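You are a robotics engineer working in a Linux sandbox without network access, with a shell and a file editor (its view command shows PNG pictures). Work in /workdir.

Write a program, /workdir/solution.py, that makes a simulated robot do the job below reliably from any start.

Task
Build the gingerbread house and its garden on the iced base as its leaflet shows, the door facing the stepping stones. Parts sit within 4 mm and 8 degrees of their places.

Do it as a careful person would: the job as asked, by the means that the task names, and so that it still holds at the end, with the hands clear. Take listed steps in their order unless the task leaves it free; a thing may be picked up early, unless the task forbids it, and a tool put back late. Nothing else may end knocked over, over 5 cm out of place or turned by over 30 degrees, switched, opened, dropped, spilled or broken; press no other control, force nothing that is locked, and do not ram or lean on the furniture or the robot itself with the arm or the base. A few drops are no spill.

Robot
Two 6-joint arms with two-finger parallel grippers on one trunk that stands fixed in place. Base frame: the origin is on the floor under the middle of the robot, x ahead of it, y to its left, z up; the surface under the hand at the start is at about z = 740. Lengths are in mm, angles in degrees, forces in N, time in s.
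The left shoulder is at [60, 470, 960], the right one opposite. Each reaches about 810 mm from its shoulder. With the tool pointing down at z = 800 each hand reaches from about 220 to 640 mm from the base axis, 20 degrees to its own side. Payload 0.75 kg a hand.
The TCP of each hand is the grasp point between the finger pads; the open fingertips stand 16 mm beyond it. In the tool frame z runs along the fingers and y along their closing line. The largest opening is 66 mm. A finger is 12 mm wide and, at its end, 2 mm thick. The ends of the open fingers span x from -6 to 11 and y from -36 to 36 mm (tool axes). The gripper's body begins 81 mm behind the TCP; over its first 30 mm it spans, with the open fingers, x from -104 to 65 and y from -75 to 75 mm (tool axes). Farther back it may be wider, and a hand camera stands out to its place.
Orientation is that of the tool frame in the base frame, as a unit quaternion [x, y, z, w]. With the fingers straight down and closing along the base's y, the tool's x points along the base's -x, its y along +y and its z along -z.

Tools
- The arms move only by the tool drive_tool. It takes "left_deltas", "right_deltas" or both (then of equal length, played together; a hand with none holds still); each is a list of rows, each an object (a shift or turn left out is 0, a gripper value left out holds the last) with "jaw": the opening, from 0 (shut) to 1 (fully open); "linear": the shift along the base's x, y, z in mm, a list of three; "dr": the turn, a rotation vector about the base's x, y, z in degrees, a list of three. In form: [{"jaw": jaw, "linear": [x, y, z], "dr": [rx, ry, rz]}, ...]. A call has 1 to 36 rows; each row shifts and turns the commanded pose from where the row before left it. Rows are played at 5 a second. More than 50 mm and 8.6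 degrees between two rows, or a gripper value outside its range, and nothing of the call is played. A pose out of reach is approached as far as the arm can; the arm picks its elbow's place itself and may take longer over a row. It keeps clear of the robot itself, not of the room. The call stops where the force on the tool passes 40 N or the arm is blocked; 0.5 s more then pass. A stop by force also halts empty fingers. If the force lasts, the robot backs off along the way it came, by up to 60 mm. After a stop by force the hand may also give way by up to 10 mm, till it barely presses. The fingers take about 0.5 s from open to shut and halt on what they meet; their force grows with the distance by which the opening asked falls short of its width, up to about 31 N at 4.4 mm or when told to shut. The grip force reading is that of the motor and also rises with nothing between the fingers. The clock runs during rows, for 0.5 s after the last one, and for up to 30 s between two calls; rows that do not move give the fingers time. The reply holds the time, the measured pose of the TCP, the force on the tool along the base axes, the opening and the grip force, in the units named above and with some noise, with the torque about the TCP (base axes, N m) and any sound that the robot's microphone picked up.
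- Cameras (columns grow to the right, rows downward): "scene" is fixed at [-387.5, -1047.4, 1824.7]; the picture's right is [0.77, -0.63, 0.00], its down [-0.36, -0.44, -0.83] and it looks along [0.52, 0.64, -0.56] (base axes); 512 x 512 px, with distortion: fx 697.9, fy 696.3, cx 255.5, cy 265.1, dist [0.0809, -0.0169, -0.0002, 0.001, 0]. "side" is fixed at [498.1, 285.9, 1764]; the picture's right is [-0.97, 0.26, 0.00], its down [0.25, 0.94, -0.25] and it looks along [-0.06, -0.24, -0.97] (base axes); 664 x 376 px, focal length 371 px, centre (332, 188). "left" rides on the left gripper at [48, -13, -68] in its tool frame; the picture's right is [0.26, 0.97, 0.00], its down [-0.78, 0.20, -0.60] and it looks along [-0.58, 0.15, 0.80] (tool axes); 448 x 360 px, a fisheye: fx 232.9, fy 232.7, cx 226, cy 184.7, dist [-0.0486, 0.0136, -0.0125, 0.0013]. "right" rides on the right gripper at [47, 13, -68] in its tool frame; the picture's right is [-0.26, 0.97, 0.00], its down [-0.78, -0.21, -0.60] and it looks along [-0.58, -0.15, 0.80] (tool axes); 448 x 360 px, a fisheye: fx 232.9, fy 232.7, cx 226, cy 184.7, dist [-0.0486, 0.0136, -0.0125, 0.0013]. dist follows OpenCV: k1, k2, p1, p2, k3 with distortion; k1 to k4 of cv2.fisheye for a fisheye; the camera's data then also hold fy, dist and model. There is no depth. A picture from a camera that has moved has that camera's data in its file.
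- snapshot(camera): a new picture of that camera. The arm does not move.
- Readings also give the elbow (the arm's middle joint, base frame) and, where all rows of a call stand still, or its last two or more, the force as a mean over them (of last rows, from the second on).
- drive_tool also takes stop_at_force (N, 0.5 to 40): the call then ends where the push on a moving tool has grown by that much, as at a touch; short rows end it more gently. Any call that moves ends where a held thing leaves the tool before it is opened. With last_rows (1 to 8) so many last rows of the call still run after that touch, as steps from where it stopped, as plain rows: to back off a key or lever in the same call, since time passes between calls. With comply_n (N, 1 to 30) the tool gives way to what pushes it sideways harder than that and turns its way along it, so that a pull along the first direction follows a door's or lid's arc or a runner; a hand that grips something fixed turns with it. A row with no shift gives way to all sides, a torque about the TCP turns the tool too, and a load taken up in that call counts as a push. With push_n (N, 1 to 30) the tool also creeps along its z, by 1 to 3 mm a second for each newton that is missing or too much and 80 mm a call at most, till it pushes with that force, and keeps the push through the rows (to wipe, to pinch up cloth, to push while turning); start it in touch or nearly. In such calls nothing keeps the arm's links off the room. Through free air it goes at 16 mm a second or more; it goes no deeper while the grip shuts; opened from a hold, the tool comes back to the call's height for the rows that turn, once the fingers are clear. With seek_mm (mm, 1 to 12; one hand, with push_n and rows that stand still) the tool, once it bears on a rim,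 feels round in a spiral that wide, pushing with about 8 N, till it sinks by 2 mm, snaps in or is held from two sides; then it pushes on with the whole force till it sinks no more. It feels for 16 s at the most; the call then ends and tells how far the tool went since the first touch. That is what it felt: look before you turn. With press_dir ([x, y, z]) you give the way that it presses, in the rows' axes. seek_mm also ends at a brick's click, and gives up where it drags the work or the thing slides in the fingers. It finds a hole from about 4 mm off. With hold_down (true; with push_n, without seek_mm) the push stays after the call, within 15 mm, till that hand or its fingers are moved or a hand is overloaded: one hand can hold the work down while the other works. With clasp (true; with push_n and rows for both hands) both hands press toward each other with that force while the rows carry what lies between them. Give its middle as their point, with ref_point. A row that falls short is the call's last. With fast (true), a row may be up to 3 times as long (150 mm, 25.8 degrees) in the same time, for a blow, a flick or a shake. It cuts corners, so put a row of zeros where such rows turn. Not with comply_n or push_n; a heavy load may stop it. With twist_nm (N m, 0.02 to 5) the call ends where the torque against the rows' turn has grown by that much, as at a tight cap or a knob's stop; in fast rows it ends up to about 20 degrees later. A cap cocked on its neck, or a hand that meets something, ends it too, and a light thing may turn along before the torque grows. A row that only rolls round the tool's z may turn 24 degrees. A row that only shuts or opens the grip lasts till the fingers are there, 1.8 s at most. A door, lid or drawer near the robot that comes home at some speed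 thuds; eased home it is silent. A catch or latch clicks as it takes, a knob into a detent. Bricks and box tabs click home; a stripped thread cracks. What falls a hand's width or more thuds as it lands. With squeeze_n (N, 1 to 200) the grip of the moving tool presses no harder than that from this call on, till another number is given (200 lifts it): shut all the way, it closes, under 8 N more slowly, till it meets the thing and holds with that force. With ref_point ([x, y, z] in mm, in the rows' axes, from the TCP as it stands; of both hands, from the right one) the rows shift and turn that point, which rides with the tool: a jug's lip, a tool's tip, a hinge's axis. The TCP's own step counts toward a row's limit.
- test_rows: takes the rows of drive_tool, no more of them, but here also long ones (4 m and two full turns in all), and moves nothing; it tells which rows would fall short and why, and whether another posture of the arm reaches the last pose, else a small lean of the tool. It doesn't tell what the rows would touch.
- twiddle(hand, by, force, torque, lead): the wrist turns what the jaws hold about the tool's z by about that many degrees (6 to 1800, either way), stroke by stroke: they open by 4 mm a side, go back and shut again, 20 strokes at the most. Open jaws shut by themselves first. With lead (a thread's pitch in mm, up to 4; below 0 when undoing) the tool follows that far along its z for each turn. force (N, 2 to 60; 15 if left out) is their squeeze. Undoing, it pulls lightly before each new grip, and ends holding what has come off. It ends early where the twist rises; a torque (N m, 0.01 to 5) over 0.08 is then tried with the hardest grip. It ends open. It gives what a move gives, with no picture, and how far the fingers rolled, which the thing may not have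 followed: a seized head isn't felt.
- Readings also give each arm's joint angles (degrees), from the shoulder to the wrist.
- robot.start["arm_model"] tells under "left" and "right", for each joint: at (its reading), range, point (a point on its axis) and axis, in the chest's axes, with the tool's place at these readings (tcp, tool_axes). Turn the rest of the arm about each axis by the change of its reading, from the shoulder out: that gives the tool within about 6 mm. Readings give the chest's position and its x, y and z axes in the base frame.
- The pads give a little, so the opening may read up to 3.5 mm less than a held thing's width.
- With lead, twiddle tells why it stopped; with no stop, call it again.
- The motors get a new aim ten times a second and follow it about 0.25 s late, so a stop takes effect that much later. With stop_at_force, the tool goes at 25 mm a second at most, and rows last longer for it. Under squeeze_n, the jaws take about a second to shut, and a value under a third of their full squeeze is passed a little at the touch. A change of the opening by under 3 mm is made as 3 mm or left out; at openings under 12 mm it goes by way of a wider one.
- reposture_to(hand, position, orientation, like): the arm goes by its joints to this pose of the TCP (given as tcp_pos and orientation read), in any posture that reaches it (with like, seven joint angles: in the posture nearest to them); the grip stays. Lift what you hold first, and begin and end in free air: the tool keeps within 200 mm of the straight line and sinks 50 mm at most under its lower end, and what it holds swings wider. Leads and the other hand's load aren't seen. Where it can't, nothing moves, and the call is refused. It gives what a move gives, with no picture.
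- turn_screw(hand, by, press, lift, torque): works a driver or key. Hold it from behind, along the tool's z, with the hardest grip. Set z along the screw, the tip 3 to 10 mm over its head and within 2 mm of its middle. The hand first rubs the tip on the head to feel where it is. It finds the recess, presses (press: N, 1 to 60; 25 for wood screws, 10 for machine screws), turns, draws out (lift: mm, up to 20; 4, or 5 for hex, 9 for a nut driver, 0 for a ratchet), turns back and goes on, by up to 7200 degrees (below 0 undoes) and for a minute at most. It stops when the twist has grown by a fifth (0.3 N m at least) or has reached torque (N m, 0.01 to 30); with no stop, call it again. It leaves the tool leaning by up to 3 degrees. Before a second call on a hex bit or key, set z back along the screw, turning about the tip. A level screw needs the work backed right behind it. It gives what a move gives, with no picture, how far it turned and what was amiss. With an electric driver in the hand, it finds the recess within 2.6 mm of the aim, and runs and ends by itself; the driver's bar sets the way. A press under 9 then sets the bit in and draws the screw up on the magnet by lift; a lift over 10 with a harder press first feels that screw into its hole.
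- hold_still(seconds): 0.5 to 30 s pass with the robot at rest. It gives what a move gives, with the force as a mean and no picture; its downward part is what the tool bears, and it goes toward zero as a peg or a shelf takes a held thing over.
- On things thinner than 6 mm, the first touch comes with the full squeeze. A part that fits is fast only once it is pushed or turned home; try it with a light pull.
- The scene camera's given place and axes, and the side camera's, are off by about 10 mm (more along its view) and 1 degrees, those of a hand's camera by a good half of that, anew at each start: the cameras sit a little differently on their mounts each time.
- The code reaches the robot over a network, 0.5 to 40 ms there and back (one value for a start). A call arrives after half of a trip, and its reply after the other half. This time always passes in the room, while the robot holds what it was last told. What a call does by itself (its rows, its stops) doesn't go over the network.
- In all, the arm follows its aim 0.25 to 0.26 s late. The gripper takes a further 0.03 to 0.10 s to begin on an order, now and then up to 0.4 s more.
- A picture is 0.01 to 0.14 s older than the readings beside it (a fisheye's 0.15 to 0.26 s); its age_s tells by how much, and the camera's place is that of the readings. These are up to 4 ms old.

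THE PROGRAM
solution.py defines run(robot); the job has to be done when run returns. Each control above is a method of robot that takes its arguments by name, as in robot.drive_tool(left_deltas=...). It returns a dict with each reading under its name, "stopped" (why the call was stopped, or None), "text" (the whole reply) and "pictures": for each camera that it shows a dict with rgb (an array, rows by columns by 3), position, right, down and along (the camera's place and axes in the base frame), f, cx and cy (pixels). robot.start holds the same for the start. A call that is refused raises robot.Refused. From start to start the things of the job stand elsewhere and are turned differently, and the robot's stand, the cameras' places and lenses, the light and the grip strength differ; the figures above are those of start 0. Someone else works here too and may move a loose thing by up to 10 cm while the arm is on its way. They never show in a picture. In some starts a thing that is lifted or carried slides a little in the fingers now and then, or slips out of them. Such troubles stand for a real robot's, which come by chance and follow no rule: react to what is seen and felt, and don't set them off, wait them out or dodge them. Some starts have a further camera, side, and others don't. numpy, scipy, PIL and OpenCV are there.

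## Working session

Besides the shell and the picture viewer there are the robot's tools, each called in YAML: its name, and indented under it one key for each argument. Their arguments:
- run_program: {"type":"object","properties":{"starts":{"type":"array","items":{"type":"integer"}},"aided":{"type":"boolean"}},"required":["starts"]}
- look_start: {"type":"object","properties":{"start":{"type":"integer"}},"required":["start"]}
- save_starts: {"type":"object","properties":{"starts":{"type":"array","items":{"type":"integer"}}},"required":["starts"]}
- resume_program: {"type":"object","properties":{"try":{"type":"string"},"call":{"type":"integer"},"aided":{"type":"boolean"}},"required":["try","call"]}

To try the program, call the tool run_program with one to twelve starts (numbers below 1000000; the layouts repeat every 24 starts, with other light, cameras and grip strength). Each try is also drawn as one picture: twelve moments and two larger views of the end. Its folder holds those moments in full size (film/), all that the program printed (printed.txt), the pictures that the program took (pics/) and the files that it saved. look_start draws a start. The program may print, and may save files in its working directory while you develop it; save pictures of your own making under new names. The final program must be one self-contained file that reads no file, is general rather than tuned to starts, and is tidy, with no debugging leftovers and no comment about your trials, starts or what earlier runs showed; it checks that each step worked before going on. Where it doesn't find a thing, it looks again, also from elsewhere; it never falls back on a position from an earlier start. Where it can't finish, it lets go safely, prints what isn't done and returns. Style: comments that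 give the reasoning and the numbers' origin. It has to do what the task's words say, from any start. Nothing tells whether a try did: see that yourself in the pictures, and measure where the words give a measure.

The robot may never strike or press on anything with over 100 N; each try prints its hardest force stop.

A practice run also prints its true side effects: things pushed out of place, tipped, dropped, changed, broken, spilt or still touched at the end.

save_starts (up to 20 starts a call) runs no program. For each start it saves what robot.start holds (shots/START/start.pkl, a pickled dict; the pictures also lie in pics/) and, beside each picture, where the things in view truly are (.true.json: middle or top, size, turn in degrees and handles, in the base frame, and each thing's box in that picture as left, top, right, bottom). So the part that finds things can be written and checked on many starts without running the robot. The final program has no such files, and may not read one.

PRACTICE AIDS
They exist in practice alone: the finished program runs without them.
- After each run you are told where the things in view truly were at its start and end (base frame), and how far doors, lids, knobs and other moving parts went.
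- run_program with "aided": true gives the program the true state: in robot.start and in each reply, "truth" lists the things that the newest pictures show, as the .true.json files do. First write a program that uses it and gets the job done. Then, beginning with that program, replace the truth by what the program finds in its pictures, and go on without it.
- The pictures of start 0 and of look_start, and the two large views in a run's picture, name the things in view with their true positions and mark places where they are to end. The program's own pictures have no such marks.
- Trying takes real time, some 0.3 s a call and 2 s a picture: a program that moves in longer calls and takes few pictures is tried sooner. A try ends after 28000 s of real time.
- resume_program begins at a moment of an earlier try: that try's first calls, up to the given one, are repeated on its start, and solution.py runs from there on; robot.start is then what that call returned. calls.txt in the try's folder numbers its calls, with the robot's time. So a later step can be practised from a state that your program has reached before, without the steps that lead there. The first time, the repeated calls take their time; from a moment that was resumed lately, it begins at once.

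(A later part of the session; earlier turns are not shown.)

```bash
cd /workdir; cat src/b_kin.py; cat src/g_bench.py; cat tmp/r7.py
```

```text
# ---------------------------------------------------------------------------------------------
# Kinematics (link lengths and joint ranges as robot.start["arm_model"] gives them)
# ---------------------------------------------------------------------------------------------

UPPER_ARM = np.array([59.55, 0.0, 300.0])
FOREARM, HAND = 300.0, 199.74
# The ranges less what a reading can be off the true angle. The wrist stays bent by 7 degrees or
# more: straight, it is singular and the two rolls would whirl.
JOINT_LOW = np.array([-100.0, -75.0, 14.0, -150.0, 7.0, -168.0])
JOINT_HIGH = np.array([170.0, 69.4, 170.0, 150.0, 120.0, 168.0])


class Chain:
    """One arm's joints: waist, shoulder, elbow, forearm roll, wrist bend, tool roll."""

    def __init__(self, name):
        self.sign = 1.0 if name == 'right' else -1.0
        self.shoulder = np.array([60.0, -470.0 * self.sign, 960.0])

    def links(self, q):
        """The frame after each joint, and last the tool's."""
        q = np.moveaxis(np.asarray(q, float), -1, 0)
        frames = [shift(*self.shoulder) @ turn(2, self.sign * q[0])]
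        for step in (turn(1, q[1]), shift(*UPPER_ARM) @ turn(1, q[2]),
                     shift(z=FOREARM) @ turn(2, self.sign * q[3]), turn(1, q[4]),
                     turn(2, self.sign * q[5]), shift(z=HAND)):
            frames.append(frames[-1] @ step)
        return frames

    def forward(self, q):
        return self.links(q)[-1]

    def jacobian(self, q, point=None):
        """Shift (mm) of a point on the tool and turn (degrees), per degree of each joint."""
        frames = self.links(q)
        point = frames[-1][:3, 3] if point is None else point
        axes = np.array([f[:3, k] * (self.sign if k == 2 else 1.0)
                         for f, k in zip(frames, (2, 1, 1, 2, 1, 2))])
        levers = point - np.array([f[:3, 3] for f in frames[:6]])
        return np.vstack([np.radians(np.cross(axes, levers)).T, axes.T])

    def solve(self, pose):
        """Joint angles (elbow up) for tool poses; beyond reach the elbow comes out straight."""
        wrist = pose[..., :3, 3] - HAND * pose[..., :3, 2] - self.shoulder
        upper, far = norm(UPPER_ARM), norm(wrist)
        crank = np.degrees(np.arctan2(UPPER_ARM[0], UPPER_ARM[2]))

        def corner(a, b, opposite):
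            cosine = (a * a + b * b - opposite * opposite) / (2 * a * b)
            return np.degrees(np.arccos(np.clip(cosine, -1, 1)))

        waist = heading(wrist)
        shoulder = angle_between(wrist, Z) - corner(upper, far, FOREARM) - crank
        elbow = 180.0 - corner(upper, FOREARM, far) + crank
        rest = inverse(turn(2, waist) @ turn(1, shoulder + elbow)) @ pose
        return np.stack([self.sign * waist, shoulder, elbow, self.sign * heading(rest[..., :3, 2]),
                         angle_between(rest[..., :3, 2], Z),
                         self.sign * np.degrees(np.arctan2(rest[..., 2, 1], -rest[..., 2, 0]))], -1)

    def lifted(self, pose, height):
        """A pose that much higher, and drawn in toward the shoulder as far as reach demands."""
        inward = unit((self.shoulder - pose[:3, 3]) * [1, 1, 0])
        tries = np.array([moved(pose, height * Z + d * inward) for d in (0, 15, 30, 60, 100)])
        q = self.solve(tries[np.argmax(self.slack(tries) > 0)])
        return self.forward(np.clip(q, JOINT_LOW, JOINT_HIGH))

    def slack(self, pose):
        """Degrees left to the nearest joint limit; below 0 the pose is out of reach."""
        q = self.solve(pose)
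        return np.minimum(q - JOINT_LOW - [0, 0, 6, 0, 0, 0], JOINT_HIGH - q).min(-1)


# ---------------------------------------------------------------------------------------------
# The bench: what stands where, and how the arms get about without touching it
# ---------------------------------------------------------------------------------------------

def ball_gaps(a, b):
    """The least gap between each cloud of balls in a and the one cloud b."""
    p, q = a[..., :3], b[:, :3]
    squares = (p ** 2).sum(-1, keepdims=True) + (q ** 2).sum(-1) - 2 * p @ q.T
    return (np.sqrt(np.maximum(squares, 0)) - a[..., 3:] - b[:, 3]).min((-1, -2))


def gap_to(balls, things):
    """The least gap between each cloud of balls and these things, as far as it is under 30 mm."""
    points, gaps = balls[..., :3], np.full(balls.shape[:-2], 30.0)
    low, high = points.reshape(-1, 3).min(0) - 70, points.reshape(-1, 3).max(0) + 70
    for thing in things:
        if norm(thing.centre - np.clip(thing.centre, low, high)) < norm(thing.size):
            gaps = np.minimum(gaps, (thing.distance(points) - balls[..., 3]).min(-1))
    return gaps


def from_side(way, weight=0.06):
    """A wish for Bench.post: to be seen from that direction."""
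    return lambda ways, _: weight * angle_between(ways, way)


def across(pose, rise=0.7 * Z, weight=0.12):
    """A wish for Bench.post: to see a plate, or what a hand holds, from either of its faces."""
    sides = unit(np.outer([1, -1], pose[:3, 1]) + rise)
    return lambda ways, _: weight * angle_between(ways[:, None], sides).min(1)


class Bench:
    ROOMY = 22.0   # the gap kept on free moves: the arm strays up to 10 mm from its path
    ALOOF = 34.0   # the gap kept from the other arm: nearer, the robot cuts moves short

    def __init__(self, robot):
        self.robot = robot
        self.arms = [Arm(robot, name) for name in ('left', 'right')]
        self.things = []
        self.base = self.rack = None
        # Till the table is surveyed: keep over the tallest part, and short of a leaning leaflet.
        self.floor, self.far_end = TABLE + 115, 650.0
        self.left_end, self.right_end = np.inf, -np.inf   # of the room for the kit
        self.idle = self.setbacks = 0   # the steps, and the mishaps, since a part last went in
        self.random = np.random.default_rng(0)
        self.balance = {arm: np.ones(3, np.float32) for arm in self.arms}

    def other(self, arm):
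        return self.arms[arm is self.arms[0]]

    def whim(self, shape=None):
        """A chance cost that grows while nothing gets done, so that no plan fails over and over."""
        return (1.5 * self.setbacks + 0.5 * max(self.idle - 5, 0)) * self.random.random(shape)

    def standing(self, *but):
        """The things that are in no hand."""
        loads = [arm.load for arm in self.arms]
        return [thing for thing in self.things if thing not in but and thing not in loads]

    def clearance(self, balls, things):
        """The least gap between each cloud of balls and the room with these things in it."""
        x, y, z = np.moveaxis(balls[..., :3], -1, 0)
        gaps = np.minimum(z - self.floor, np.maximum(x - 170, z - 835))   # the robot's platform
        gaps = np.minimum(gaps, np.hypot(x - 20, y) - 60)                 # its post
        shoulders = np.stack([x - 60, np.abs(y) - 470, np.maximum(z - 980, 0)], -1)
        gaps = np.minimum(gaps, norm(shoulders) - 100)                    # and its shoulders
        gaps = np.minimum(gaps, 0.9 * (self.far_end - x) + 0.42 * (z - TABLE))
        # To the left of the rack stands someone else's work, up to 80 mm high.
        beside = np.maximum(self.left_end - y, 310 - x)
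        gaps = np.minimum(gaps, np.maximum(beside, z - TABLE - 80))
        return np.minimum((gaps - balls[..., 3]).min(-1), gap_to(balls, things))

    def room_for(self, arm, q, gap=None, mind_other=True):
        """The gap that an arm would have in each posture, from the room and the other arm."""
        balls = arm.balls(q, gap)
        gaps = self.clearance(balls, self.standing())
        if not mind_other:
            return gaps
        between = ball_gaps(balls, self.other(arm).reserved())
        return np.minimum(gaps, between * self.ROOMY / self.ALOOF)

    def detours(self, arm, goal, tight):
        """Lists of postures through which a way may lead, the plainest first.

        A tight end is best left, or come to, from above or along the fingers.
        """
        def off(pose, up, back):
            return [arm.solve(arm.lifted(pose @ shift(z=-back), up))] if up or back else []

        def length(ends):
            return sum(sum(end) or 300 * (gap < self.ROOMY - 3) for end, gap in zip(ends, tight))

        ends = [(0, 0), (50, 0), (0, 50), (110, 0), (50, 70)]
        for first, last in sorted(itertools.product(ends, ends), key=length):
            yield off(arm.pose, *first) + off(goal, *last)
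        random = np.random.default_rng(0)
        for spread in np.linspace(0, 1, 24):
            first, last = (off(pose, random.uniform(10, 90), random.uniform(0, 70))[0]
                           for pose in (arm.pose, goal))
            middle = (first + last) / 2 + random.normal(size=6) * 25 * spread
            middle[:3] += (arm.solve(arm.home) - middle)[:3] * random.uniform(0.3, 1)
            yield [first, np.clip(middle, JOINT_LOW, JOINT_HIGH), last]

    def way(self, arm, goal, gap, roomy):
        """Joint postures, one a row, that lead to the goal pose clear of everything, or None.

        Near its ends, where it is slow, a way may be as tight as those ends are.
        """
        start, end = arm.q, arm.solve(goal)
        width = max(arm.gap, gap or 0)
        tight = self.room_for(arm, np.array([start, end]), width) - 2.5
        for corners in self.detours(arm, goal, tight) if self.room_for(arm, end, gap) > 0 else []:
            corners = np.array([start, *corners, end])
            fine = np.vstack([np.linspace(a, b, int(np.abs(b - a).max() / 2) + 2)[:-1]
                              for a, b in zip(corners[:-1], corners[1:])] + [end])
            poses = arm.forward(fine)
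            shifts = norm(np.diff(poses[:, :3, 3], axis=0))
            turns = np.degrees(norm(np.diff(poses[:, :3, :3], axis=0).reshape(-1, 9)) / np.sqrt(2))
            gone = np.r_[0, np.cumsum(np.maximum(shifts, 2 * turns))]
            leeway = 0.25 * np.maximum(np.array([gone, gone[-1] - gone]) - 45, 0)
            needed = np.minimum(roomy, (tight[:, None] + leeway).min(0))
            if all((self.room_for(arm, fine[k::5], width) >= needed[k::5]).all()
                   for k in (0, 2, 4) if k < len(fine)):
                pace = np.interp(needed[1:], (6, self.ROOMY), (0.3, 1))
                rows = np.max([shifts / 44, turns / 7.6, np.abs(np.diff(fine, axis=0)).max(1) / 10],
                              axis=0)
                rows = np.r_[0, np.cumsum(rows / pace + 1e-6)]
                at = eased(rows[-1]) * rows[-1]
                return np.transpose([np.interp(at, rows, joint) for joint in fine.T])
        return None

    def travel(self, arm, goal, gap=None, shoo=True, must=True):
        """A free move. The other arm goes home first if it is in the way and may be shooed."""
        other = self.other(arm)
        crowded = shoo and ball_gaps(arm.balls(arm.solve(goal), gap), other.balls()) < self.ALOOF
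        path = None if crowded else self.way(arm, goal, gap, self.ROOMY)
        if path is None and shoo:
            with contextlib.suppress(Trouble):
                self.send_home(other)
            path = self.way(arm, goal, gap, self.ROOMY)
        if path is None and must:
            path = self.way(arm, goal, gap, self.ROOMY / 2)
        if path is None and must and goal is not arm.home:
            self.send_home(arm)
            path = self.way(arm, goal, gap, self.ROOMY / 2)
        if path is not None:
            arm.trim *= 0.6   # what was learnt at one spot holds only in part at the next
            arm.anchor()
            arm.follow(path, gap)
        elif must:
            raise Trouble(f'no free way for the {arm.name} arm')
        return path is not None

    def send_home(self, arm):
        if norm(difference(arm.pose, arm.home)) > 25:
            self.travel(arm, arm.home, shoo=False)

    def snap(self, arm):
        """A picture from where the arm stands. The still row first brings fresh readings."""
        arm.play([arm.order])
        picture = self.robot.snapshot(camera=arm.name)['pictures'][arm.name]
        hands = np.vstack([arm.balls(loaded=False)[:2 * len(FINGER)],
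                           self.other(arm).balls(loaded=False)])
        view = View(picture, arm.pose @ arm.mount, hands)
        view.balance = self.balance[arm]
        return view

    def look(self, *args, **options):
        return self.snap(self.post(*args, **options))

    def post(self, spots, arms=None, distances=(170, 220, 280), wish=from_side(Z), but=(),
             shoo=True):
        """Send an empty hand to the best place from which its camera sees these points.

        `wish` adds a cost, in seconds of travel, for each way to the eye and its posture.
        """
        spots = np.reshape(spots, (-1, 3))
        distance, slope, bearing, roll = grid(distances, (5, 20, 35, 50, 65, 80), span(0, 330, 30),
                                              span(0, 330, 30))
        # The fingers fill the picture's lower half, so the middle goes 16 degrees above its axis.
        cameras = (shift(*spots.mean(0)) @ turn(2, bearing) @ turn(1, slope) @ shift(z=distance)
                   @ turn(0, 180) @ turn(2, roll) @ turn(0, -16))
        offers = []
        for arm in arms or [arm for arm in self.arms if not arm.load]:
            poses = cameras @ inverse(arm.mount)
            index = np.flatnonzero(arm.slack(poses) > 5)
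            q = arm.solve(poses[index])
            costs = np.abs(q - arm.q).max(1) / 45 + (distance[index] - distances[0]) / 25
            costs += wish(unit(cameras[index, :3, 3] - spots.mean(0)), q) + self.whim(len(q))
            offers += [(cost, i, self.arms.index(arm), poses[i], False)
                       for cost, i in zip(costs, index)]
        # Each offer is weighed roughly, then with what hides the points, then tried.
        heapq.heapify(offers)
        things, sight, tries = [t for t in self.things if t not in but], {}, 0
        while offers and tries < 10:
            cost, i, side, pose, weighed = heapq.heappop(offers)
            arm = self.arms[side]
            q, blockers = arm.solve(pose), self.other(arm).balls(loaded=False)
            if not weighed:
                eye = side, i // 12   # twelve rolls share one place
                if eye not in sight:
                    sight[eye] = in_sight(cameras[i, :3, 3], spots, blockers, things).mean()
                if sight[eye] > 0.15 and self.room_for(arm, q, OPEN, not shoo) > self.ROOMY:
                    crowded = ball_gaps(arm.balls(q, OPEN), blockers) < self.ALOOF
                    cost += 14 * (1 - sight[eye]) + 3 * crowded
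                    heapq.heappush(offers, (cost, i, side, pose, True))
                continue
            with contextlib.suppress(Trouble):
                if self.travel(arm, pose, OPEN, shoo, must=tries > 3):
                    return arm
            tries += 1
        raise Trouble('no place to look from')
import sys
from q3 import *
import glob
def moves(run):
    M=[]
    for f in sorted(glob.glob(f'/workdir/runs/{run}/log*.pkl')): M+=pickle.load(open(f,'rb'))['moves']
    return M
if __name__=='__main__':
  for run,idx in (('039_start168',(233,252,269,288)),('039_start169',(234,255,259,285,309))):
    M=moves(run)
    for i in idx:
        v=part(run,i,i+1)[0]; d=v.d; C=S.Chain(d['arm']); q=d['reading']+d['zero']; P=C.forward(q)
        j=min((k for k,m in enumerate(M) if m[0]==d['arm']),key=lambda k:norm(M[k][1]-q))
        print(run[-3:],i,d['arm'],'tcp',P[:3,3].round(),'z',P[:3,2].round(2),'x',P[:3,0].round(2),'q',q.round(),'elbow',C.links(q)[2][:3,3].round(),'wrist',C.links(q)[4][:3,3].round())
        for m in M[j:j+7]:
            if m[0]==d['arm']: print('     goal',C.forward(m[2])[:3,3].round(),'got',(C.forward(m[3])-C.forward(m[2]))[:3,3].round(0),'dq',(m[3]-m[2]).round(1))
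```

```bash
cd /workdir; cat src/f_arm.py; cat src/l_handle.py
```

```text
# ---------------------------------------------------------------------------------------------
# One arm
# ---------------------------------------------------------------------------------------------

# Plates need a firm hold, or they turn between the pads. Sweets crack under the full squeeze, and
# soft ones keep a dent from 7 N on, which a light squeeze passes a little at the touch.
SQUEEZE = {**dict.fromkeys(PLATES, 25.0),
           'roof': 7.0, 'candy stick': 7.0, 'lollipop': 6.0, 'stem': 4.0, 'cap': 4.0}
# The squeezes of two hands add up, and from about 55 N they crush a plate. A taker's first touch
# may come with the full squeeze whatever limit is set, so the giver eases off to this before.
EASED = 6.0


class Arm(Chain):
    """Drives the true tool pose: the joint readings plus `zero`, which calibration finds."""
    # Measured against the readings: a joint sticks till its order leads it by so many degrees.
    STICK = np.array([0.15, 0.9, 0.35, 0.15, 0.19, 0.14])

    def __init__(self, robot, name):
        super().__init__(name)
        self.robot, self.name = robot, name
        self.zero, self.trim, self.stick = np.zeros(6), np.zeros(6), self.STICK
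        self.load, self.hold = None, None   # the thing in the hand, and its pose in the tool frame
        self.grasp, self.width = None, 0.0   # the tool's pose on it as meant, and its width there
        self.faults = 0   # how often the load has failed to go in with this hold
        self.claim = None   # postures that the other arm has to keep out of
        self.read(robot.start)
        picture = robot.start['pictures'][name]
        camera = shift(*picture['position'])
        camera[:3, :3] = Rotation.from_matrix(
            np.transpose([picture[axis] for axis in ('right', 'down', 'along')])).as_matrix()
        self.mount = self.given_mount = inverse(self.pose) @ camera
        self.home = shift(300, -300 * self.sign, 1000) @ aim(35 * self.sign)
        self.order = self.pose   # the pose that the robot is commanded to

    def read(self, reply):
        """The joint angles come rounded to 0.1 degrees; the tool's reading sharpens them."""
        q = np.delete(reply[f'{self.name}_joint angles'], 2)
        tool = shift(*reply[f'{self.name}_tcp_pos'])
        tool[:3, :3] = Rotation.from_quat(reply[f'{self.name}_orientation']).as_matrix()
        self.reading = q + np.linalg.lstsq(
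            np.vstack([np.eye(6), self.jacobian(q)]),
            np.r_[np.zeros(6), difference(self.forward(q), tool)], rcond=None)[0]
        self.gap, self.force = reply[f'{self.name}_finger_gap'], reply[f'{self.name}_grip_force']
        if self.load:
            self.load.pose = self.pose @ self.hold

    @property
    def q(self):
        return self.reading + self.zero

    @property
    def pose(self):
        return self.forward(self.q)

    def balls(self, q=None, gap=None, loaded=True):
        """The hand, the forearm and the load as balls in the room, for one or many postures."""
        frames = self.links(self.q if q is None else q)
        hand = hand_balls(self.gap if gap is None else gap)
        if self.load and loaded:
            hand = np.vstack([hand, carried(self.hold, PART_BALLS[self.load.kind])])
        return np.concatenate([carried(frames[-1], hand), carried(frames[2], FOREARM_BALLS)], -2)

    def reserved(self):
        """The balls where the arm is, and where it has said that it is about to go."""
        postures = self.q if self.claim is None else np.vstack([self.q, self.claim])
        return self.balls(postures).reshape(-1, 4)

    def holds(self, width):
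        """Whether the fingers stand on something that wide. The pads give by some millimetres."""
        return 0.6 * width - 2 < self.gap < width + 2.5

    def check_load(self):
        if self.load and not self.holds(self.width):
            self.load.lost, self.load = True, None
            raise Trouble(f'the {self.name} hand has lost its load')

    def anchor(self):
        """Command the arm, in absolute terms, to where it stands.

        Rows are relative, and the robot drops without a word what it cannot do of them: near a
        limit, near itself, after a stop. All later rows would then be off by as much.
        """
        q = np.clip(self.solve(self.pose), JOINT_LOW, JOINT_HIGH)
        order = self.order_for(q)
        with contextlib.suppress(self.robot.Refused):   # the other hand may be too near
            self.read(self.robot.reposture_to(
                hand=self.name, position=order[:3, 3].tolist(),
                orientation=Rotation.from_matrix(order[:3, :3]).as_quat().tolist(),
                like=np.insert(q - self.zero, 2, 0).tolist()))
            self.order = order

    def play(self, orders, gap=None, lag=35.0, **options):
        """Send poses (as the robot reads them) as rows. The tool may trail them by `lag`."""
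        rows, poses = [], [self.order]
        for order in orders:
            step = difference(poses[-1], order)
            count = int(max(norm(step[:3]) / 49, norm(step[3:]) / 8.5)) + 1
            row = {'linear': (step[:3] / count).tolist(), 'dr': (step[3:] / count).tolist()}
            rows += [row if gap is None else {**row, 'jaw': min(gap / OPEN, 1.0)}] * count
            poses += [moved(order, -step * k / count) for k in reversed(range(count))]
        for first in range(0, len(rows), 36):
            reply = self.robot.drive_tool(**{f'{self.name}_deltas': rows[first:first + 36]},
                                          **options)
            self.read(reply)
            self.order = poses[min(first + 36, len(rows))]
            behind = apart(self.order, self.forward(self.reading)) > lag
            if reply['stopped'] or behind:
                self.order = self.forward(self.reading)
                self.anchor()
            self.check_load()
            if reply['stopped'] or behind:
                raise Trouble(f'the {self.name} arm is held up: {reply["stopped"] or "it lags"}')

    def order_for(self, q, lead=0.0):
        """The order that holds the joints at q, where shoulder and elbow sag under the arm."""
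        frames = self.links(q)
        levers = [norm(frames[-1][..., :2, 3] + 3 * frames[4][..., :2, 3]
                       - 4 * frames[k][..., :2, 3]) / 4 for k in (1, 2)]
        sag = np.multiply.outer(levers[0], [0, -0.002, 0, 0, 0, 0])
        sag += np.multiply.outer(levers[1], [0, 0, -0.0014, 0, 0, 0])
        return self.forward(q - self.zero + sag + self.trim + lead)

    def follow(self, path, gap=None, free=True):
        """Go through joint postures, one a row, leading each joint by its friction.

        In free air, what a joint misses by tells its sag and its friction at this place.
        """
        ways = np.transpose([courses(steps) for steps in np.diff([self.q, *path], axis=0).T])
        orders = list(self.order_for(path, self.stick * ways))
        # The last row takes the lead off again, or the joints would creep on.
        self.play(orders + [orders[-1], self.order_for(path[-1])], gap)
        if free and apart(self.forward(path[-1]), self.pose) < 9:   # else something held it back
            miss = 0.25 * np.clip(path[-1] - self.q, -0.6, 0.6)
            self.trim += miss
            self.stick = np.clip(self.stick + miss * ways[-1], 0.5 * self.STICK, 2 * self.STICK)

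    def straight(self, pose, pace):
        """Postures along the straight line to a pose, `pace` mm a row and slower at its end."""
        step = difference(self.pose, pose)
        rows = max(norm(step[:3]) / pace, norm(step[3:]) / min(pace, 7.0))
        return self.solve(np.array([moved(self.pose, step * share) for share in eased(rows)]))

    def glide(self, pose, pace=10.0, free=True):
        self.follow(self.straight(pose, pace), free=free)

    def settle(self, pose, within):
        """Try again, a few times at most. A move scatters by 0.7 mm sideways and 1 mm in height."""
        for _ in range(3):
            if norm(difference(self.pose, pose) * [1, 1, 0.6, 1, 1, 1]) > within:
                self.follow(self.solve(pose)[None])

    def grip(self, gap, squeeze=18.0):
        self.play([self.order], gap, squeeze_n=squeeze)

    def shut_on(self, kind, width):
        """Returns whether the fingers have met the part."""
        gap = self.gap
        with contextlib.suppress(Trouble):   # a part that rattles between the pads stops the call
            self.grip(0, SQUEEZE[kind])
        return self.gap < gap - 2 and self.holds(width)


def courses(steps):
    """For each of a joint's steps: the way it is going, or 0 where it hardly goes anywhere."""
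    runs = np.r_[0, np.cumsum(np.diff(np.sign(steps)) != 0)]
    return np.clip(np.bincount(runs, steps)[runs] / 0.05, -1, 1)


def eased(rows):
    """Shares of a way that takes `rows` rows at full speed, with a soft start and a softer end."""
    speeds = np.r_[0.4, 0.75, np.ones(int(max(np.ceil(rows - 2.4), 0))), 0.7, 0.4, 0.15]
    speeds = speeds if rows > 1.2 else np.array([0.5, 0.5, 0.2])
    return np.cumsum(speeds) / speeds.sum()


# ---------------------------------------------------------------------------------------------
# Handling
# ---------------------------------------------------------------------------------------------

def at_rest(kind, seat):
    return raised(seat, -FALL.get(kind, 0))


class Handler(Planner):
    """Single actions. Each checks its outcome and raises Trouble if that is not as meant."""

    def opening(self, tool, width, things):
        """The widest handy opening that keeps the fingers off the neighbours."""
        gaps = np.minimum(width + np.array([26, 20, 15, 11, 7]), OPEN)
        room = self.clearance(carried(tool, hand_balls(gaps)), things)
        return gaps[np.argmax(room >= min(room[-1] - 0.5, 5))]

    def close_on(self, arm, thing, grasp, width):
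        """Go in along the fingers, in steps too short to harm what they may land on; then shut."""
        tool, gap, giver = thing.pose @ grasp, arm.gap, self.other(arm)
        shared = giver.load is thing
        for back, pace, within in ((BACK - 6, 10, 2.5), (25, 8, 4), (14, 8, 1.8), (0, 5, 1.4)):
            goal = tool @ shift(z=-back)
            arm.glide(goal, pace)
            arm.settle(goal, within)
            blocked = (inverse(goal) @ arm.pose)[2, 3] < -4.5
            if blocked:
                break
        if shared and not blocked:
            giver.grip(0, min(SQUEEZE[thing.kind], EASED))
        if blocked or not arm.shut_on(thing.kind, width):
            arm.grip(gap)
            if shared:
                giver.grip(0, SQUEEZE[thing.kind])
            arm.glide(tool @ shift(z=-BACK))
            thing.lost = not shared
            raise Trouble(f'the {thing.kind} was missed')
        arm.load, arm.hold, arm.grasp, arm.width = thing, inverse(grasp), grasp, width
        thing.seat, thing.cramped, arm.faults = None, False, 0

    def let_go(self, arm, gap=None):
        """Take the tension out of the arm, open, and back off along the fingers."""
        gap = gap or self.opening(arm.pose, arm.width, self.standing())
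        arm.follow(arm.q[None], free=False)
        arm.load = None
        arm.grip(gap)
        arm.glide(arm.pose @ shift(z=-BACK - 8), 7)

    def lift(self, arm):
        """Raise a load by 24 mm: straight up, or if it lay, on a slant that shuns what is built."""
        ways = 24 * np.vstack([Z, Z + 0.6 * turn(2, span(0, 330, 30))[:, :3, 0]])
        steps = np.multiply.outer([0.4, 1], np.c_[ways, np.zeros(len(ways))])
        balls = arm.balls()[:-len(FOREARM_BALLS)] + steps[:, :, None]
        room = np.minimum(gap_to(balls, self.built()).min(0), 10)
        best = 0 if arm.load.pose[2, 2] > 0.7 else np.argmax(room > room.max() - 1.5)
        arm.glide(moved(arm.pose, ways[best]), 6)

    def pick(self, thing, arm, grasp, width, trust):
        """Take a part up, unless a last look speaks against its pose and that is not trusted."""
        tool = thing.pose @ grasp
        self.travel(arm, tool @ shift(z=-BACK), self.opening(tool, width, self.standing(thing)))
        leaning = upright(thing.kind, thing.pose)
        fit = self.refit(thing.kind, thing.pose, [self.snap(arm)], [thing], [1 if leaning else 0.5])
        if fit.share > 0.4 and misfit(thing, fit.pose)[0] < (14 if leaning else 5):
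            thing.pose = fit.pose
        elif fit.count > 15 and not trust:
            return False
        self.close_on(arm, thing, grasp, width)
        self.lift(arm)
        self.gauge(arm, [self.snap(arm)])
        return True

    def gauge(self, arm, views):
        """Measure how the load sits in the hand; returns whether it was made out."""
        pose = (self.find_lollipop if arm.load.kind == 'lollipop' else self.find_load)(arm, views)
        if pose is not None:
            arm.hold, arm.load.pose = inverse(arm.pose) @ pose, pose
        return pose is not None

    def find_load(self, arm, views):
        """A load can slide and turn between the pads."""
        kind, pads, fits = arm.load.kind, shift(TIP_X, 0, 8), []
        slip = difference(pads, arm.hold @ arm.grasp @ pads)
        spread = np.array([2, 1, 2, 3, 4, 3])
        if kind in ('candy stick', 'stem') or kind in PLATES and arm.width < 8:
            # Its faces lie flush with the pads, whatever earlier pictures have made of it.
            slip, spread = slip * [1, 0, 1, 0, 1, 0], np.array([2, 0.8, 2, 0.9, 3, 0.9])
        guess = arm.pose @ pads @ nudge(slip) @ inverse(arm.grasp @ pads)

        def fit(guess, loose):
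            fit = Fit(kind, guess, views, spread * [loose, 1, loose, 1, loose, 1], self.standing(),
                      arm.pose @ pads)
            between = apply(arm.pose @ pads, np.outer((-6, 0, 6), Z))
            fit.match *= fit.thing.distance(between).min() < 4   # else the fingers would be empty
            return fit

        for loose in (1, 2, 4, 8):
            fits.append(fit(guess, loose))
            if fits[-1].match > (0.65 if loose < 4 else 0.4):
                break
        best = max(fits, key=lambda fit: fit.match - 0.04 * fits.index(fit))
        if best.match < 0.55 and len(views) > 1:   # it may be too far off for a fit to get there
            x, z, angle = grid(span(-18, 18, 2), span(-18, 18, 2), span(-32, 32, 4))
            guesses = arm.pose @ pads @ shift(x, 0, z) @ turn(1, angle) @ inverse(arm.grasp @ pads)
            scores = agreements(kind, guesses, best.sights, 2)
            for _ in range(4):
                top = scores.argmax()
                scores[np.hypot(x - x[top], z - z[top]) + np.abs(angle - angle[top]) / 3 < 7] = 0
                best = max(best, fit(guesses[top], 1), key=lambda fit: fit.match)
        return best.pose if best.match > 0.4 else None

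    def find_lollipop(self, arm, views):
        """Its ball rolls any way between the pads. The first view, the hand's own, places the ball;
        it takes a second one to tell how far the stick leans toward that camera.
< truncated lines 293-300 >
... pose if ball.match > 0.4 and scores.sum() > 0.13 * len(views) else None

    def hand_over(self, giver, seat_costs):
        taker, thing = self.other(giver), giver.load
        grasp, width = self.plan_pass(giver, seat_costs)
        self.travel(giver, self.plan_meeting(giver, grasp, width))
        views, bound = [self.snap(giver)], taker.solve(thing.pose @ grasp)

        def wish(ways, q):
            return across(giver.pose, 0 * Z)(ways, q) + np.abs(q - bound).max(1) / 45

        with contextlib.suppress(Trouble):
            views.append(self.look(thing.centre, [taker], (170, 220, 280, 350), wish, [thing],
                                   shoo=False))
        self.gauge(giver, views)
        grasp, width = self.plan_pass(giver, seat_costs, taker_only=True)
        self.travel(taker, thing.pose @ grasp @ shift(z=-BACK - 15), width + 16, shoo=False)
        self.close_on(taker, thing, grasp, width)
        self.let_go(giver, giver.width + 16)
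        taker.check_load()

    def put_down(self, arm, pose):
        """Set the load down on the table or in the rack. If the fingers get there first, it falls
        the last bit.
        """
        def tool(height):
            tool = pose @ inverse(arm.hold)
            lowest = np.min(carried(tool, hand_balls(arm.gap)) @ [0, 0, 1, -1])
            return raised(tool, height + max(TABLE - lowest, 0))

        thing = arm.load
        self.travel(arm, tool(25))
        views = [self.snap(arm)]
        self.gauge(arm, views)
        if apart(arm.pose, tool(25)) > 70:
            raise Trouble(f'the {thing.kind} has shifted in the hand')
        if upright(thing.kind, pose):   # feel for the slot, farther to its sides each time
            rack = self.fit('rack', self.rack.pose, views, [self.rack], 0.5).pose
            for pose in rack @ inverse(self.rack.pose) @ pose @ shift(y=[0, 1, -1, 2, -2, 3, -3]):
                arm.glide(tool(15), 4)
                arm.settle(tool(15), 1.2)
                arm.glide(tool(6), 3, free=False)
                if (arm.pose - tool(6))[2, 3] < 2.6:
                    break
            else:
                raise Trouble(f'the {thing.kind} does not go into the rack')
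        arm.glide(tool(5), 6)
        arm.glide(tool(-1.5), 3, free=False)
        self.let_go(arm)
        thing.pose = pose

    def put_away(self, arm):
        """A step toward a free hand. A plate held by its faces cannot lie flat: it is racked."""
        kind = arm.load.kind
        if kind not in PLATES or arm.width > 8:
            return self.put_down(arm, self.plan_put_down(arm))
        places = self.rack_places(kind)
        cost, pose = min((self.plan_seating(arm, place) for place in places),
                         key=lambda offer: offer[0] + self.whim())
        if np.isfinite(cost):
            return self.put_down(arm, pose)
        costs = {each: np.min([self.offers(each, kind, place) for place in places], axis=(0, 2))
                 for each in self.arms}
        return self.hand_over(arm, costs)

    def sight_base(self, views):
        """Follow the base if it has moved; then take each view's own error out by it."""
        others, poses = [thing for thing in self.things if thing is not self.base], [self.base.pose]

        def share(fits):
            return sum(fit.match * fit.count for fit in fits) / (1 + sum(fit.count for fit in fits))

        # A few edges hardly tell its turn, so that is kept unless another matches far better.
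        fit = Fit('base', self.base.pose, views, [2.5, 2.5, 0.2, 0.03, 0.03, 0.25], others)
        if fit.match < 0.75:
            turned = self.fit('base', self.base.pose, views, [self.base])
            fit = turned if turned.match > fit.match + 0.15 else fit
        if fit.match > 0.4 and fit.count > 30:
            pose = flat(*fit.pose[:2, 3], yaw_of(fit.pose), self.base.pose[2, 3])
            # In a long step one edge may have been taken for another: it has to prove better.
            poses = [pose] + poses * bool(norm(difference(self.base.pose, pose)) > 2.5)
        fits = max(([Fit('base', pose, [view], [0.7, 0.7, 0.7, 0.15, 0.15, 0.15], others)
                     for view in views] for pose in poses), key=share)
        # The more often it turns out to have stayed, the less a mere glimpse counts.
        if fit.match < 0.4 and share(fits) < 0.55 and fit.count > 30 + 40 * self.setbacks:
            raise Trouble('the base is no longer where it was')
        self.place_base(fits[0].guess if fits else self.base.pose)
        for view, fit in zip(views, fits):
            view.pose = self.base.pose @ inverse(fit.pose) @ view.pose

    def watch(self, arm, watchers, seat=None):
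        """Bring the base's pose and the load's up to date; returns whether the load was made out.

        After a catch at a seat, also see that what the load is to rest on still stands.
        """
        views = [self.snap(each) for each in watchers]
        self.sight_base(views)
        for thing in self.bearers(arm.load.kind, seat) if seat is not None else ():
            fit = self.refit(thing.kind, thing.pose, views, [thing], [1])
            if fit.count > 60 and fit.match > 0.5 and misfit(thing, fit.pose)[1] > 9:
                raise Trouble(f'the {thing.kind} has been knocked')
        return self.gauge(arm, views)

    def lower(self, arm, seat, watchers, catches):
        """One try at bringing the load down into its seat. Where it catches, it bears only with
        what 4 mm of the soft arm give, some 3 N, and the pictures show that it has stayed behind.
        """
        # The pictures may mislead by some tenths of a millimetre: the aim spirals outward.
        load, stray = arm.load, np.sqrt(catches) * turn(2, 137.5 * catches)[:3, 0]
        stray *= 0.55 if load.kind == 'lollipop' else 0.35
        stages = [inverse(self.base.pose) @ np.array(poses)
                  for poses in self.plan_entry(arm, moved(self.base.pose @ seat, stray))]
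        feet = load.middle + np.outer([1, -1], FOOT.get(load.kind, 0) * X)
        feet -= load.size[2] * Z * bool(GATES[load.kind])

        def tool(place, height=0):
            return raised(self.base.pose @ place, height) @ inverse(arm.hold)

        # A move down through free air tells the friction for the last bit, which goes the same way.
        arm.glide(tool(stages[0][0], 16), 5)
        arm.glide(tool(stages[0][0], 7), 4)
        arm.settle(tool(stages[0][0], 7), 1.3)
        for places in stages:
            cost = crowding(tool(seat)[None], arm.width, self.standing(), self.clearance, -2.5)
            if np.isinf(cost):
                return False   # the load has turned in the hand, which would now brush something
            depth = (arm.pose - tool(places[0]))[2, 3]
            if depth > 12 and places is not stages[0]:   # before a long way, feel that it is free
                arm.glide(tool(places[0], depth - 8), 3, free=False)
                if (arm.pose - tool(places[0], depth - 8))[2, 3] > 4.5 + 0.2 * catches:
                    return False
            for place in places:
                arm.glide(tool(place), 5 if ENTRY[load.kind] > 20 else 3, free=False)
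            vital = load.kind in PLATES or load.kind == 'lollipop' and places is stages[0]
            if not self.watch(arm, watchers) and vital:
                return False
            heights, aims = apply(np.array([load.pose, self.base.pose @ place]), feet)[..., 2]
            behind = (heights - aims)[aims < aims.min() + 1].max()
            # Well past its last gate a part drops home by itself, whatever the pictures say.
            last = max(4.5, min(GATES[load.kind], default=0) / 3) + 0.2 * catches
            if not -8 < behind < (last if places is stages[-1] else 2.4):
                return False
            if load.kind == 'lollipop' and misfit(load, self.base.pose @ seat)[1] > 10:
                return False   # its end has landed beside the hole, and the ball has rolled
        aside = norm((load.centre - apply(self.base.pose @ seat, load.middle))[:2])
        # A roof and the candy stick have nothing to guide them.
        farthest = 3 + 0.2 * catches if GATES[load.kind] else min(1.5 + 0.4 * catches, 3)
        angle = misfit(load, self.base.pose @ seat)[1]
        return aside < farthest and angle < (10 if load.kind in ('cap', 'lollipop') else 6)

    def seat(self, arm, seat):
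        """Build the load in at its seat on the base, and return pictures of it.

        If the load turns out to sit wrong in the hand for that, it is kept and there are none.
        """
        thing, helper, entry = arm.load, self.other(arm), ENTRY[arm.load.kind]
        hover = entry + 13
        arm.faults += 1

        def suits(most=180.0):
            nonlocal seat
            cost, pose = self.plan_seating(arm, self.base.pose @ seat)
            seat = inverse(self.base.pose) @ pose
            return (np.isfinite(cost + unseen(thing.kind, arm.hold))
                    and norm(difference(thing.pose, pose)[3:]) <= most)

        def tool(height):
            return raised(self.base.pose @ seat @ inverse(arm.hold), height)

        # First from above all that is built, in case the base was moved meanwhile.
        suits()
        top = max(each.centre[2] + 50 for each in [self.base, *self.riders(self.base)])
        self.travel(arm, arm.lifted(tool(0), max(top - (self.base.pose @ seat)[2, 3], entry + 25)))
        seen = self.watch(arm, [arm])
        if not suits() or thing.kind == 'lollipop' and not seen:
            return []
        self.travel(arm, tool(hover))
        tilted = self.base.pose @ seat @ turn(1, entry_tilt(thing.kind) * np.array([-1, 0, 1]))
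        arm.claim = arm.solve(np.array([*tilted @ inverse(arm.hold), tool(0) @ shift(z=-BACK)]))
        target = apply(self.base.pose @ seat, PART_BALLS[thing.kind][:, :3]) + entry * Z
        wish = across(tool(0))
        if thing.kind == 'roof':   # aslant: face on, its height over the gables would not show
            wish = across(self.base.pose @ seat, (self.base.pose @ seat)[:3, 2])
        elif thing.kind == 'lollipop':   # from low down, and crosswise to the hand's own camera
            wish = across(turn(2, heading((tool(0) @ arm.mount)[:3, 3] - target[0])), 0.45 * Z, 0.2)
            target = target[:8]   # its stick
        watchers = [arm]
        try:
            with contextlib.suppress(Trouble):
                watchers.append(self.post(target, [helper], wish=wish, but=[thing], shoo=False))
            for catches in range(12):
                seen = self.watch(arm, watchers, seat if catches else None)
                if not suits(25) or thing.kind == 'lollipop' and not seen:
                    return []
                if self.lower(arm, seat, watchers, catches):
                    self.let_go(arm)
                    thing.seat, thing.pose = seat, self.base.pose @ seat
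                    return [self.snap(each) for each in watchers]
                arm.glide(raised(arm.pose, hover - (arm.pose - tool(0))[2, 3]), 5, free=False)
                arm.anchor()
            arm.faults += 1
            raise Trouble(f'the {thing.kind} does not go in')
        finally:
            arm.claim = None

    def slide(self, thing, seat):
        """Push the candy stick along the ridge to its seat, by the upper half of its end."""
        rest = at_rest(thing.kind, seat)
        off = apply(inverse(self.base.pose @ rest), thing.centre)[2]
        way = -np.sign(off) * rest[:3, 2]
        tilt, lean, roll = grid(span(-15, 15, 10), span(-20, 20, 10), (0, 180))
        tools = (shift(*rest[:3, 3] - thing.size[2] * way) @ turn(2, heading(way))
                 @ turn(0, lean) @ aim(0, tilt, roll) @ fingertips())
        costs = np.array([self.effort(arm, self.base.pose @ moved(tools, -8 * way), -7.0, thing)
                          + self.whim(len(tools)) for arm in self.arms])
        if np.isinf(costs.min()):
            raise Trouble(f'the {thing.kind} cannot be reached')
        side, best = np.unravel_index(costs.argmin(), costs.shape)
        arm, tools = self.arms[side], shift(*np.outer(-way, span(0, 15, 0.5))) @ tools[best]
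        end = tools[np.argmax(gap_to(carried(tools, hand_balls(0)), [Thing(thing.kind, rest)]) > 0)]
        start = moved(end, -(abs(off) + 5) * way)
        self.travel(arm, self.base.pose @ start @ shift(z=-BACK), 0)
        self.sight_base([self.snap(arm)])
        for tool, pace in ((raised(start, 9), 8), (start, 3)):
            arm.glide(self.base.pose @ tool, pace)
            arm.settle(self.base.pose @ tool, 1.2)
        for tool, pace in ((end, 2), (raised(start, 9), 5), (start @ shift(z=-BACK), 8)):
            arm.glide(self.base.pose @ tool, pace)
        thing.seat, thing.pose = seat, self.base.pose @ seat

    def bearers(self, kind, seat):
        """The built-in parts on which a part at this seat rests."""
        return [thing for thing in self.built()
                if kind in BEARS.get(thing.kind, ()) and norm((thing.seat - seat)[:2, 3]) < 62]

    def drag(self, holder, step):
        """Wedge the shut fingertips into a free slot and draw the holder along with them."""
        arm, tool = self.plan_drag(holder, step)
        self.travel(arm, tool @ shift(z=-BACK), 0)
        fit = self.fit(holder.kind, holder.pose, [self.snap(arm)], [holder], 0.5)
        if fit.match < 0.3:
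            raise Trouble(f'the {holder.kind} is no longer where it was')
        for tool in fit.pose @ inverse(holder.pose) @ tool @ shift(y=[0, -2, 2, -4, 4]):
            arm.glide(raised(tool, 9))
            arm.settle(raised(tool, 9), 1.2)
            arm.glide(raised(tool, -9), 4, free=False)   # the tips wedge 5 mm deep, under some 5 N
            wedged = (arm.pose - tool)[2, 3] < TIP_HALF * abs(tool[2, 0]) - 1   # by its low corner
            if wedged:
                break
        start, lead = arm.pose, np.zeros(3)
        shares = [*np.linspace(0, 1, int(norm(step) / 20) + 2)[1:], 1, 1]
        # Pulling lifts the soft arm. Pushing bears it down, and more of that would jam the holder.
        depth = 12 - 7 * max(unit(step) @ unit((start[:3, 3] - arm.shoulder) * [1, 1, 0]), 0)
        try:
            for share in shares if wedged else ():
                goal = moved(tool, share * step)
                arm.play([arm.order_for(arm.solve(raised(moved(goal, lead), -depth)))], lag=90)
                # The soft arm trails by some 25 mm; the order leads it by as much.
                lead = np.clip(lead + 0.5 * (goal - arm.pose)[:3, 3] * [1, 1, 0], -40, 40)
        except Trouble:   # it has jammed; the rest of the way is planned anew
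            self.idle += 3
        self.shift_holder(holder, moved(holder.pose, (arm.pose - start)[:3, 3] * [1, 1, 0]))
        arm.anchor()
        arm.glide(raised(arm.pose, 30), 6)

    def shift_holder(self, holder, pose):
        for thing in self.riders(holder):
            thing.pose = pose @ inverse(holder.pose) @ thing.pose
        holder.pose = pose
```

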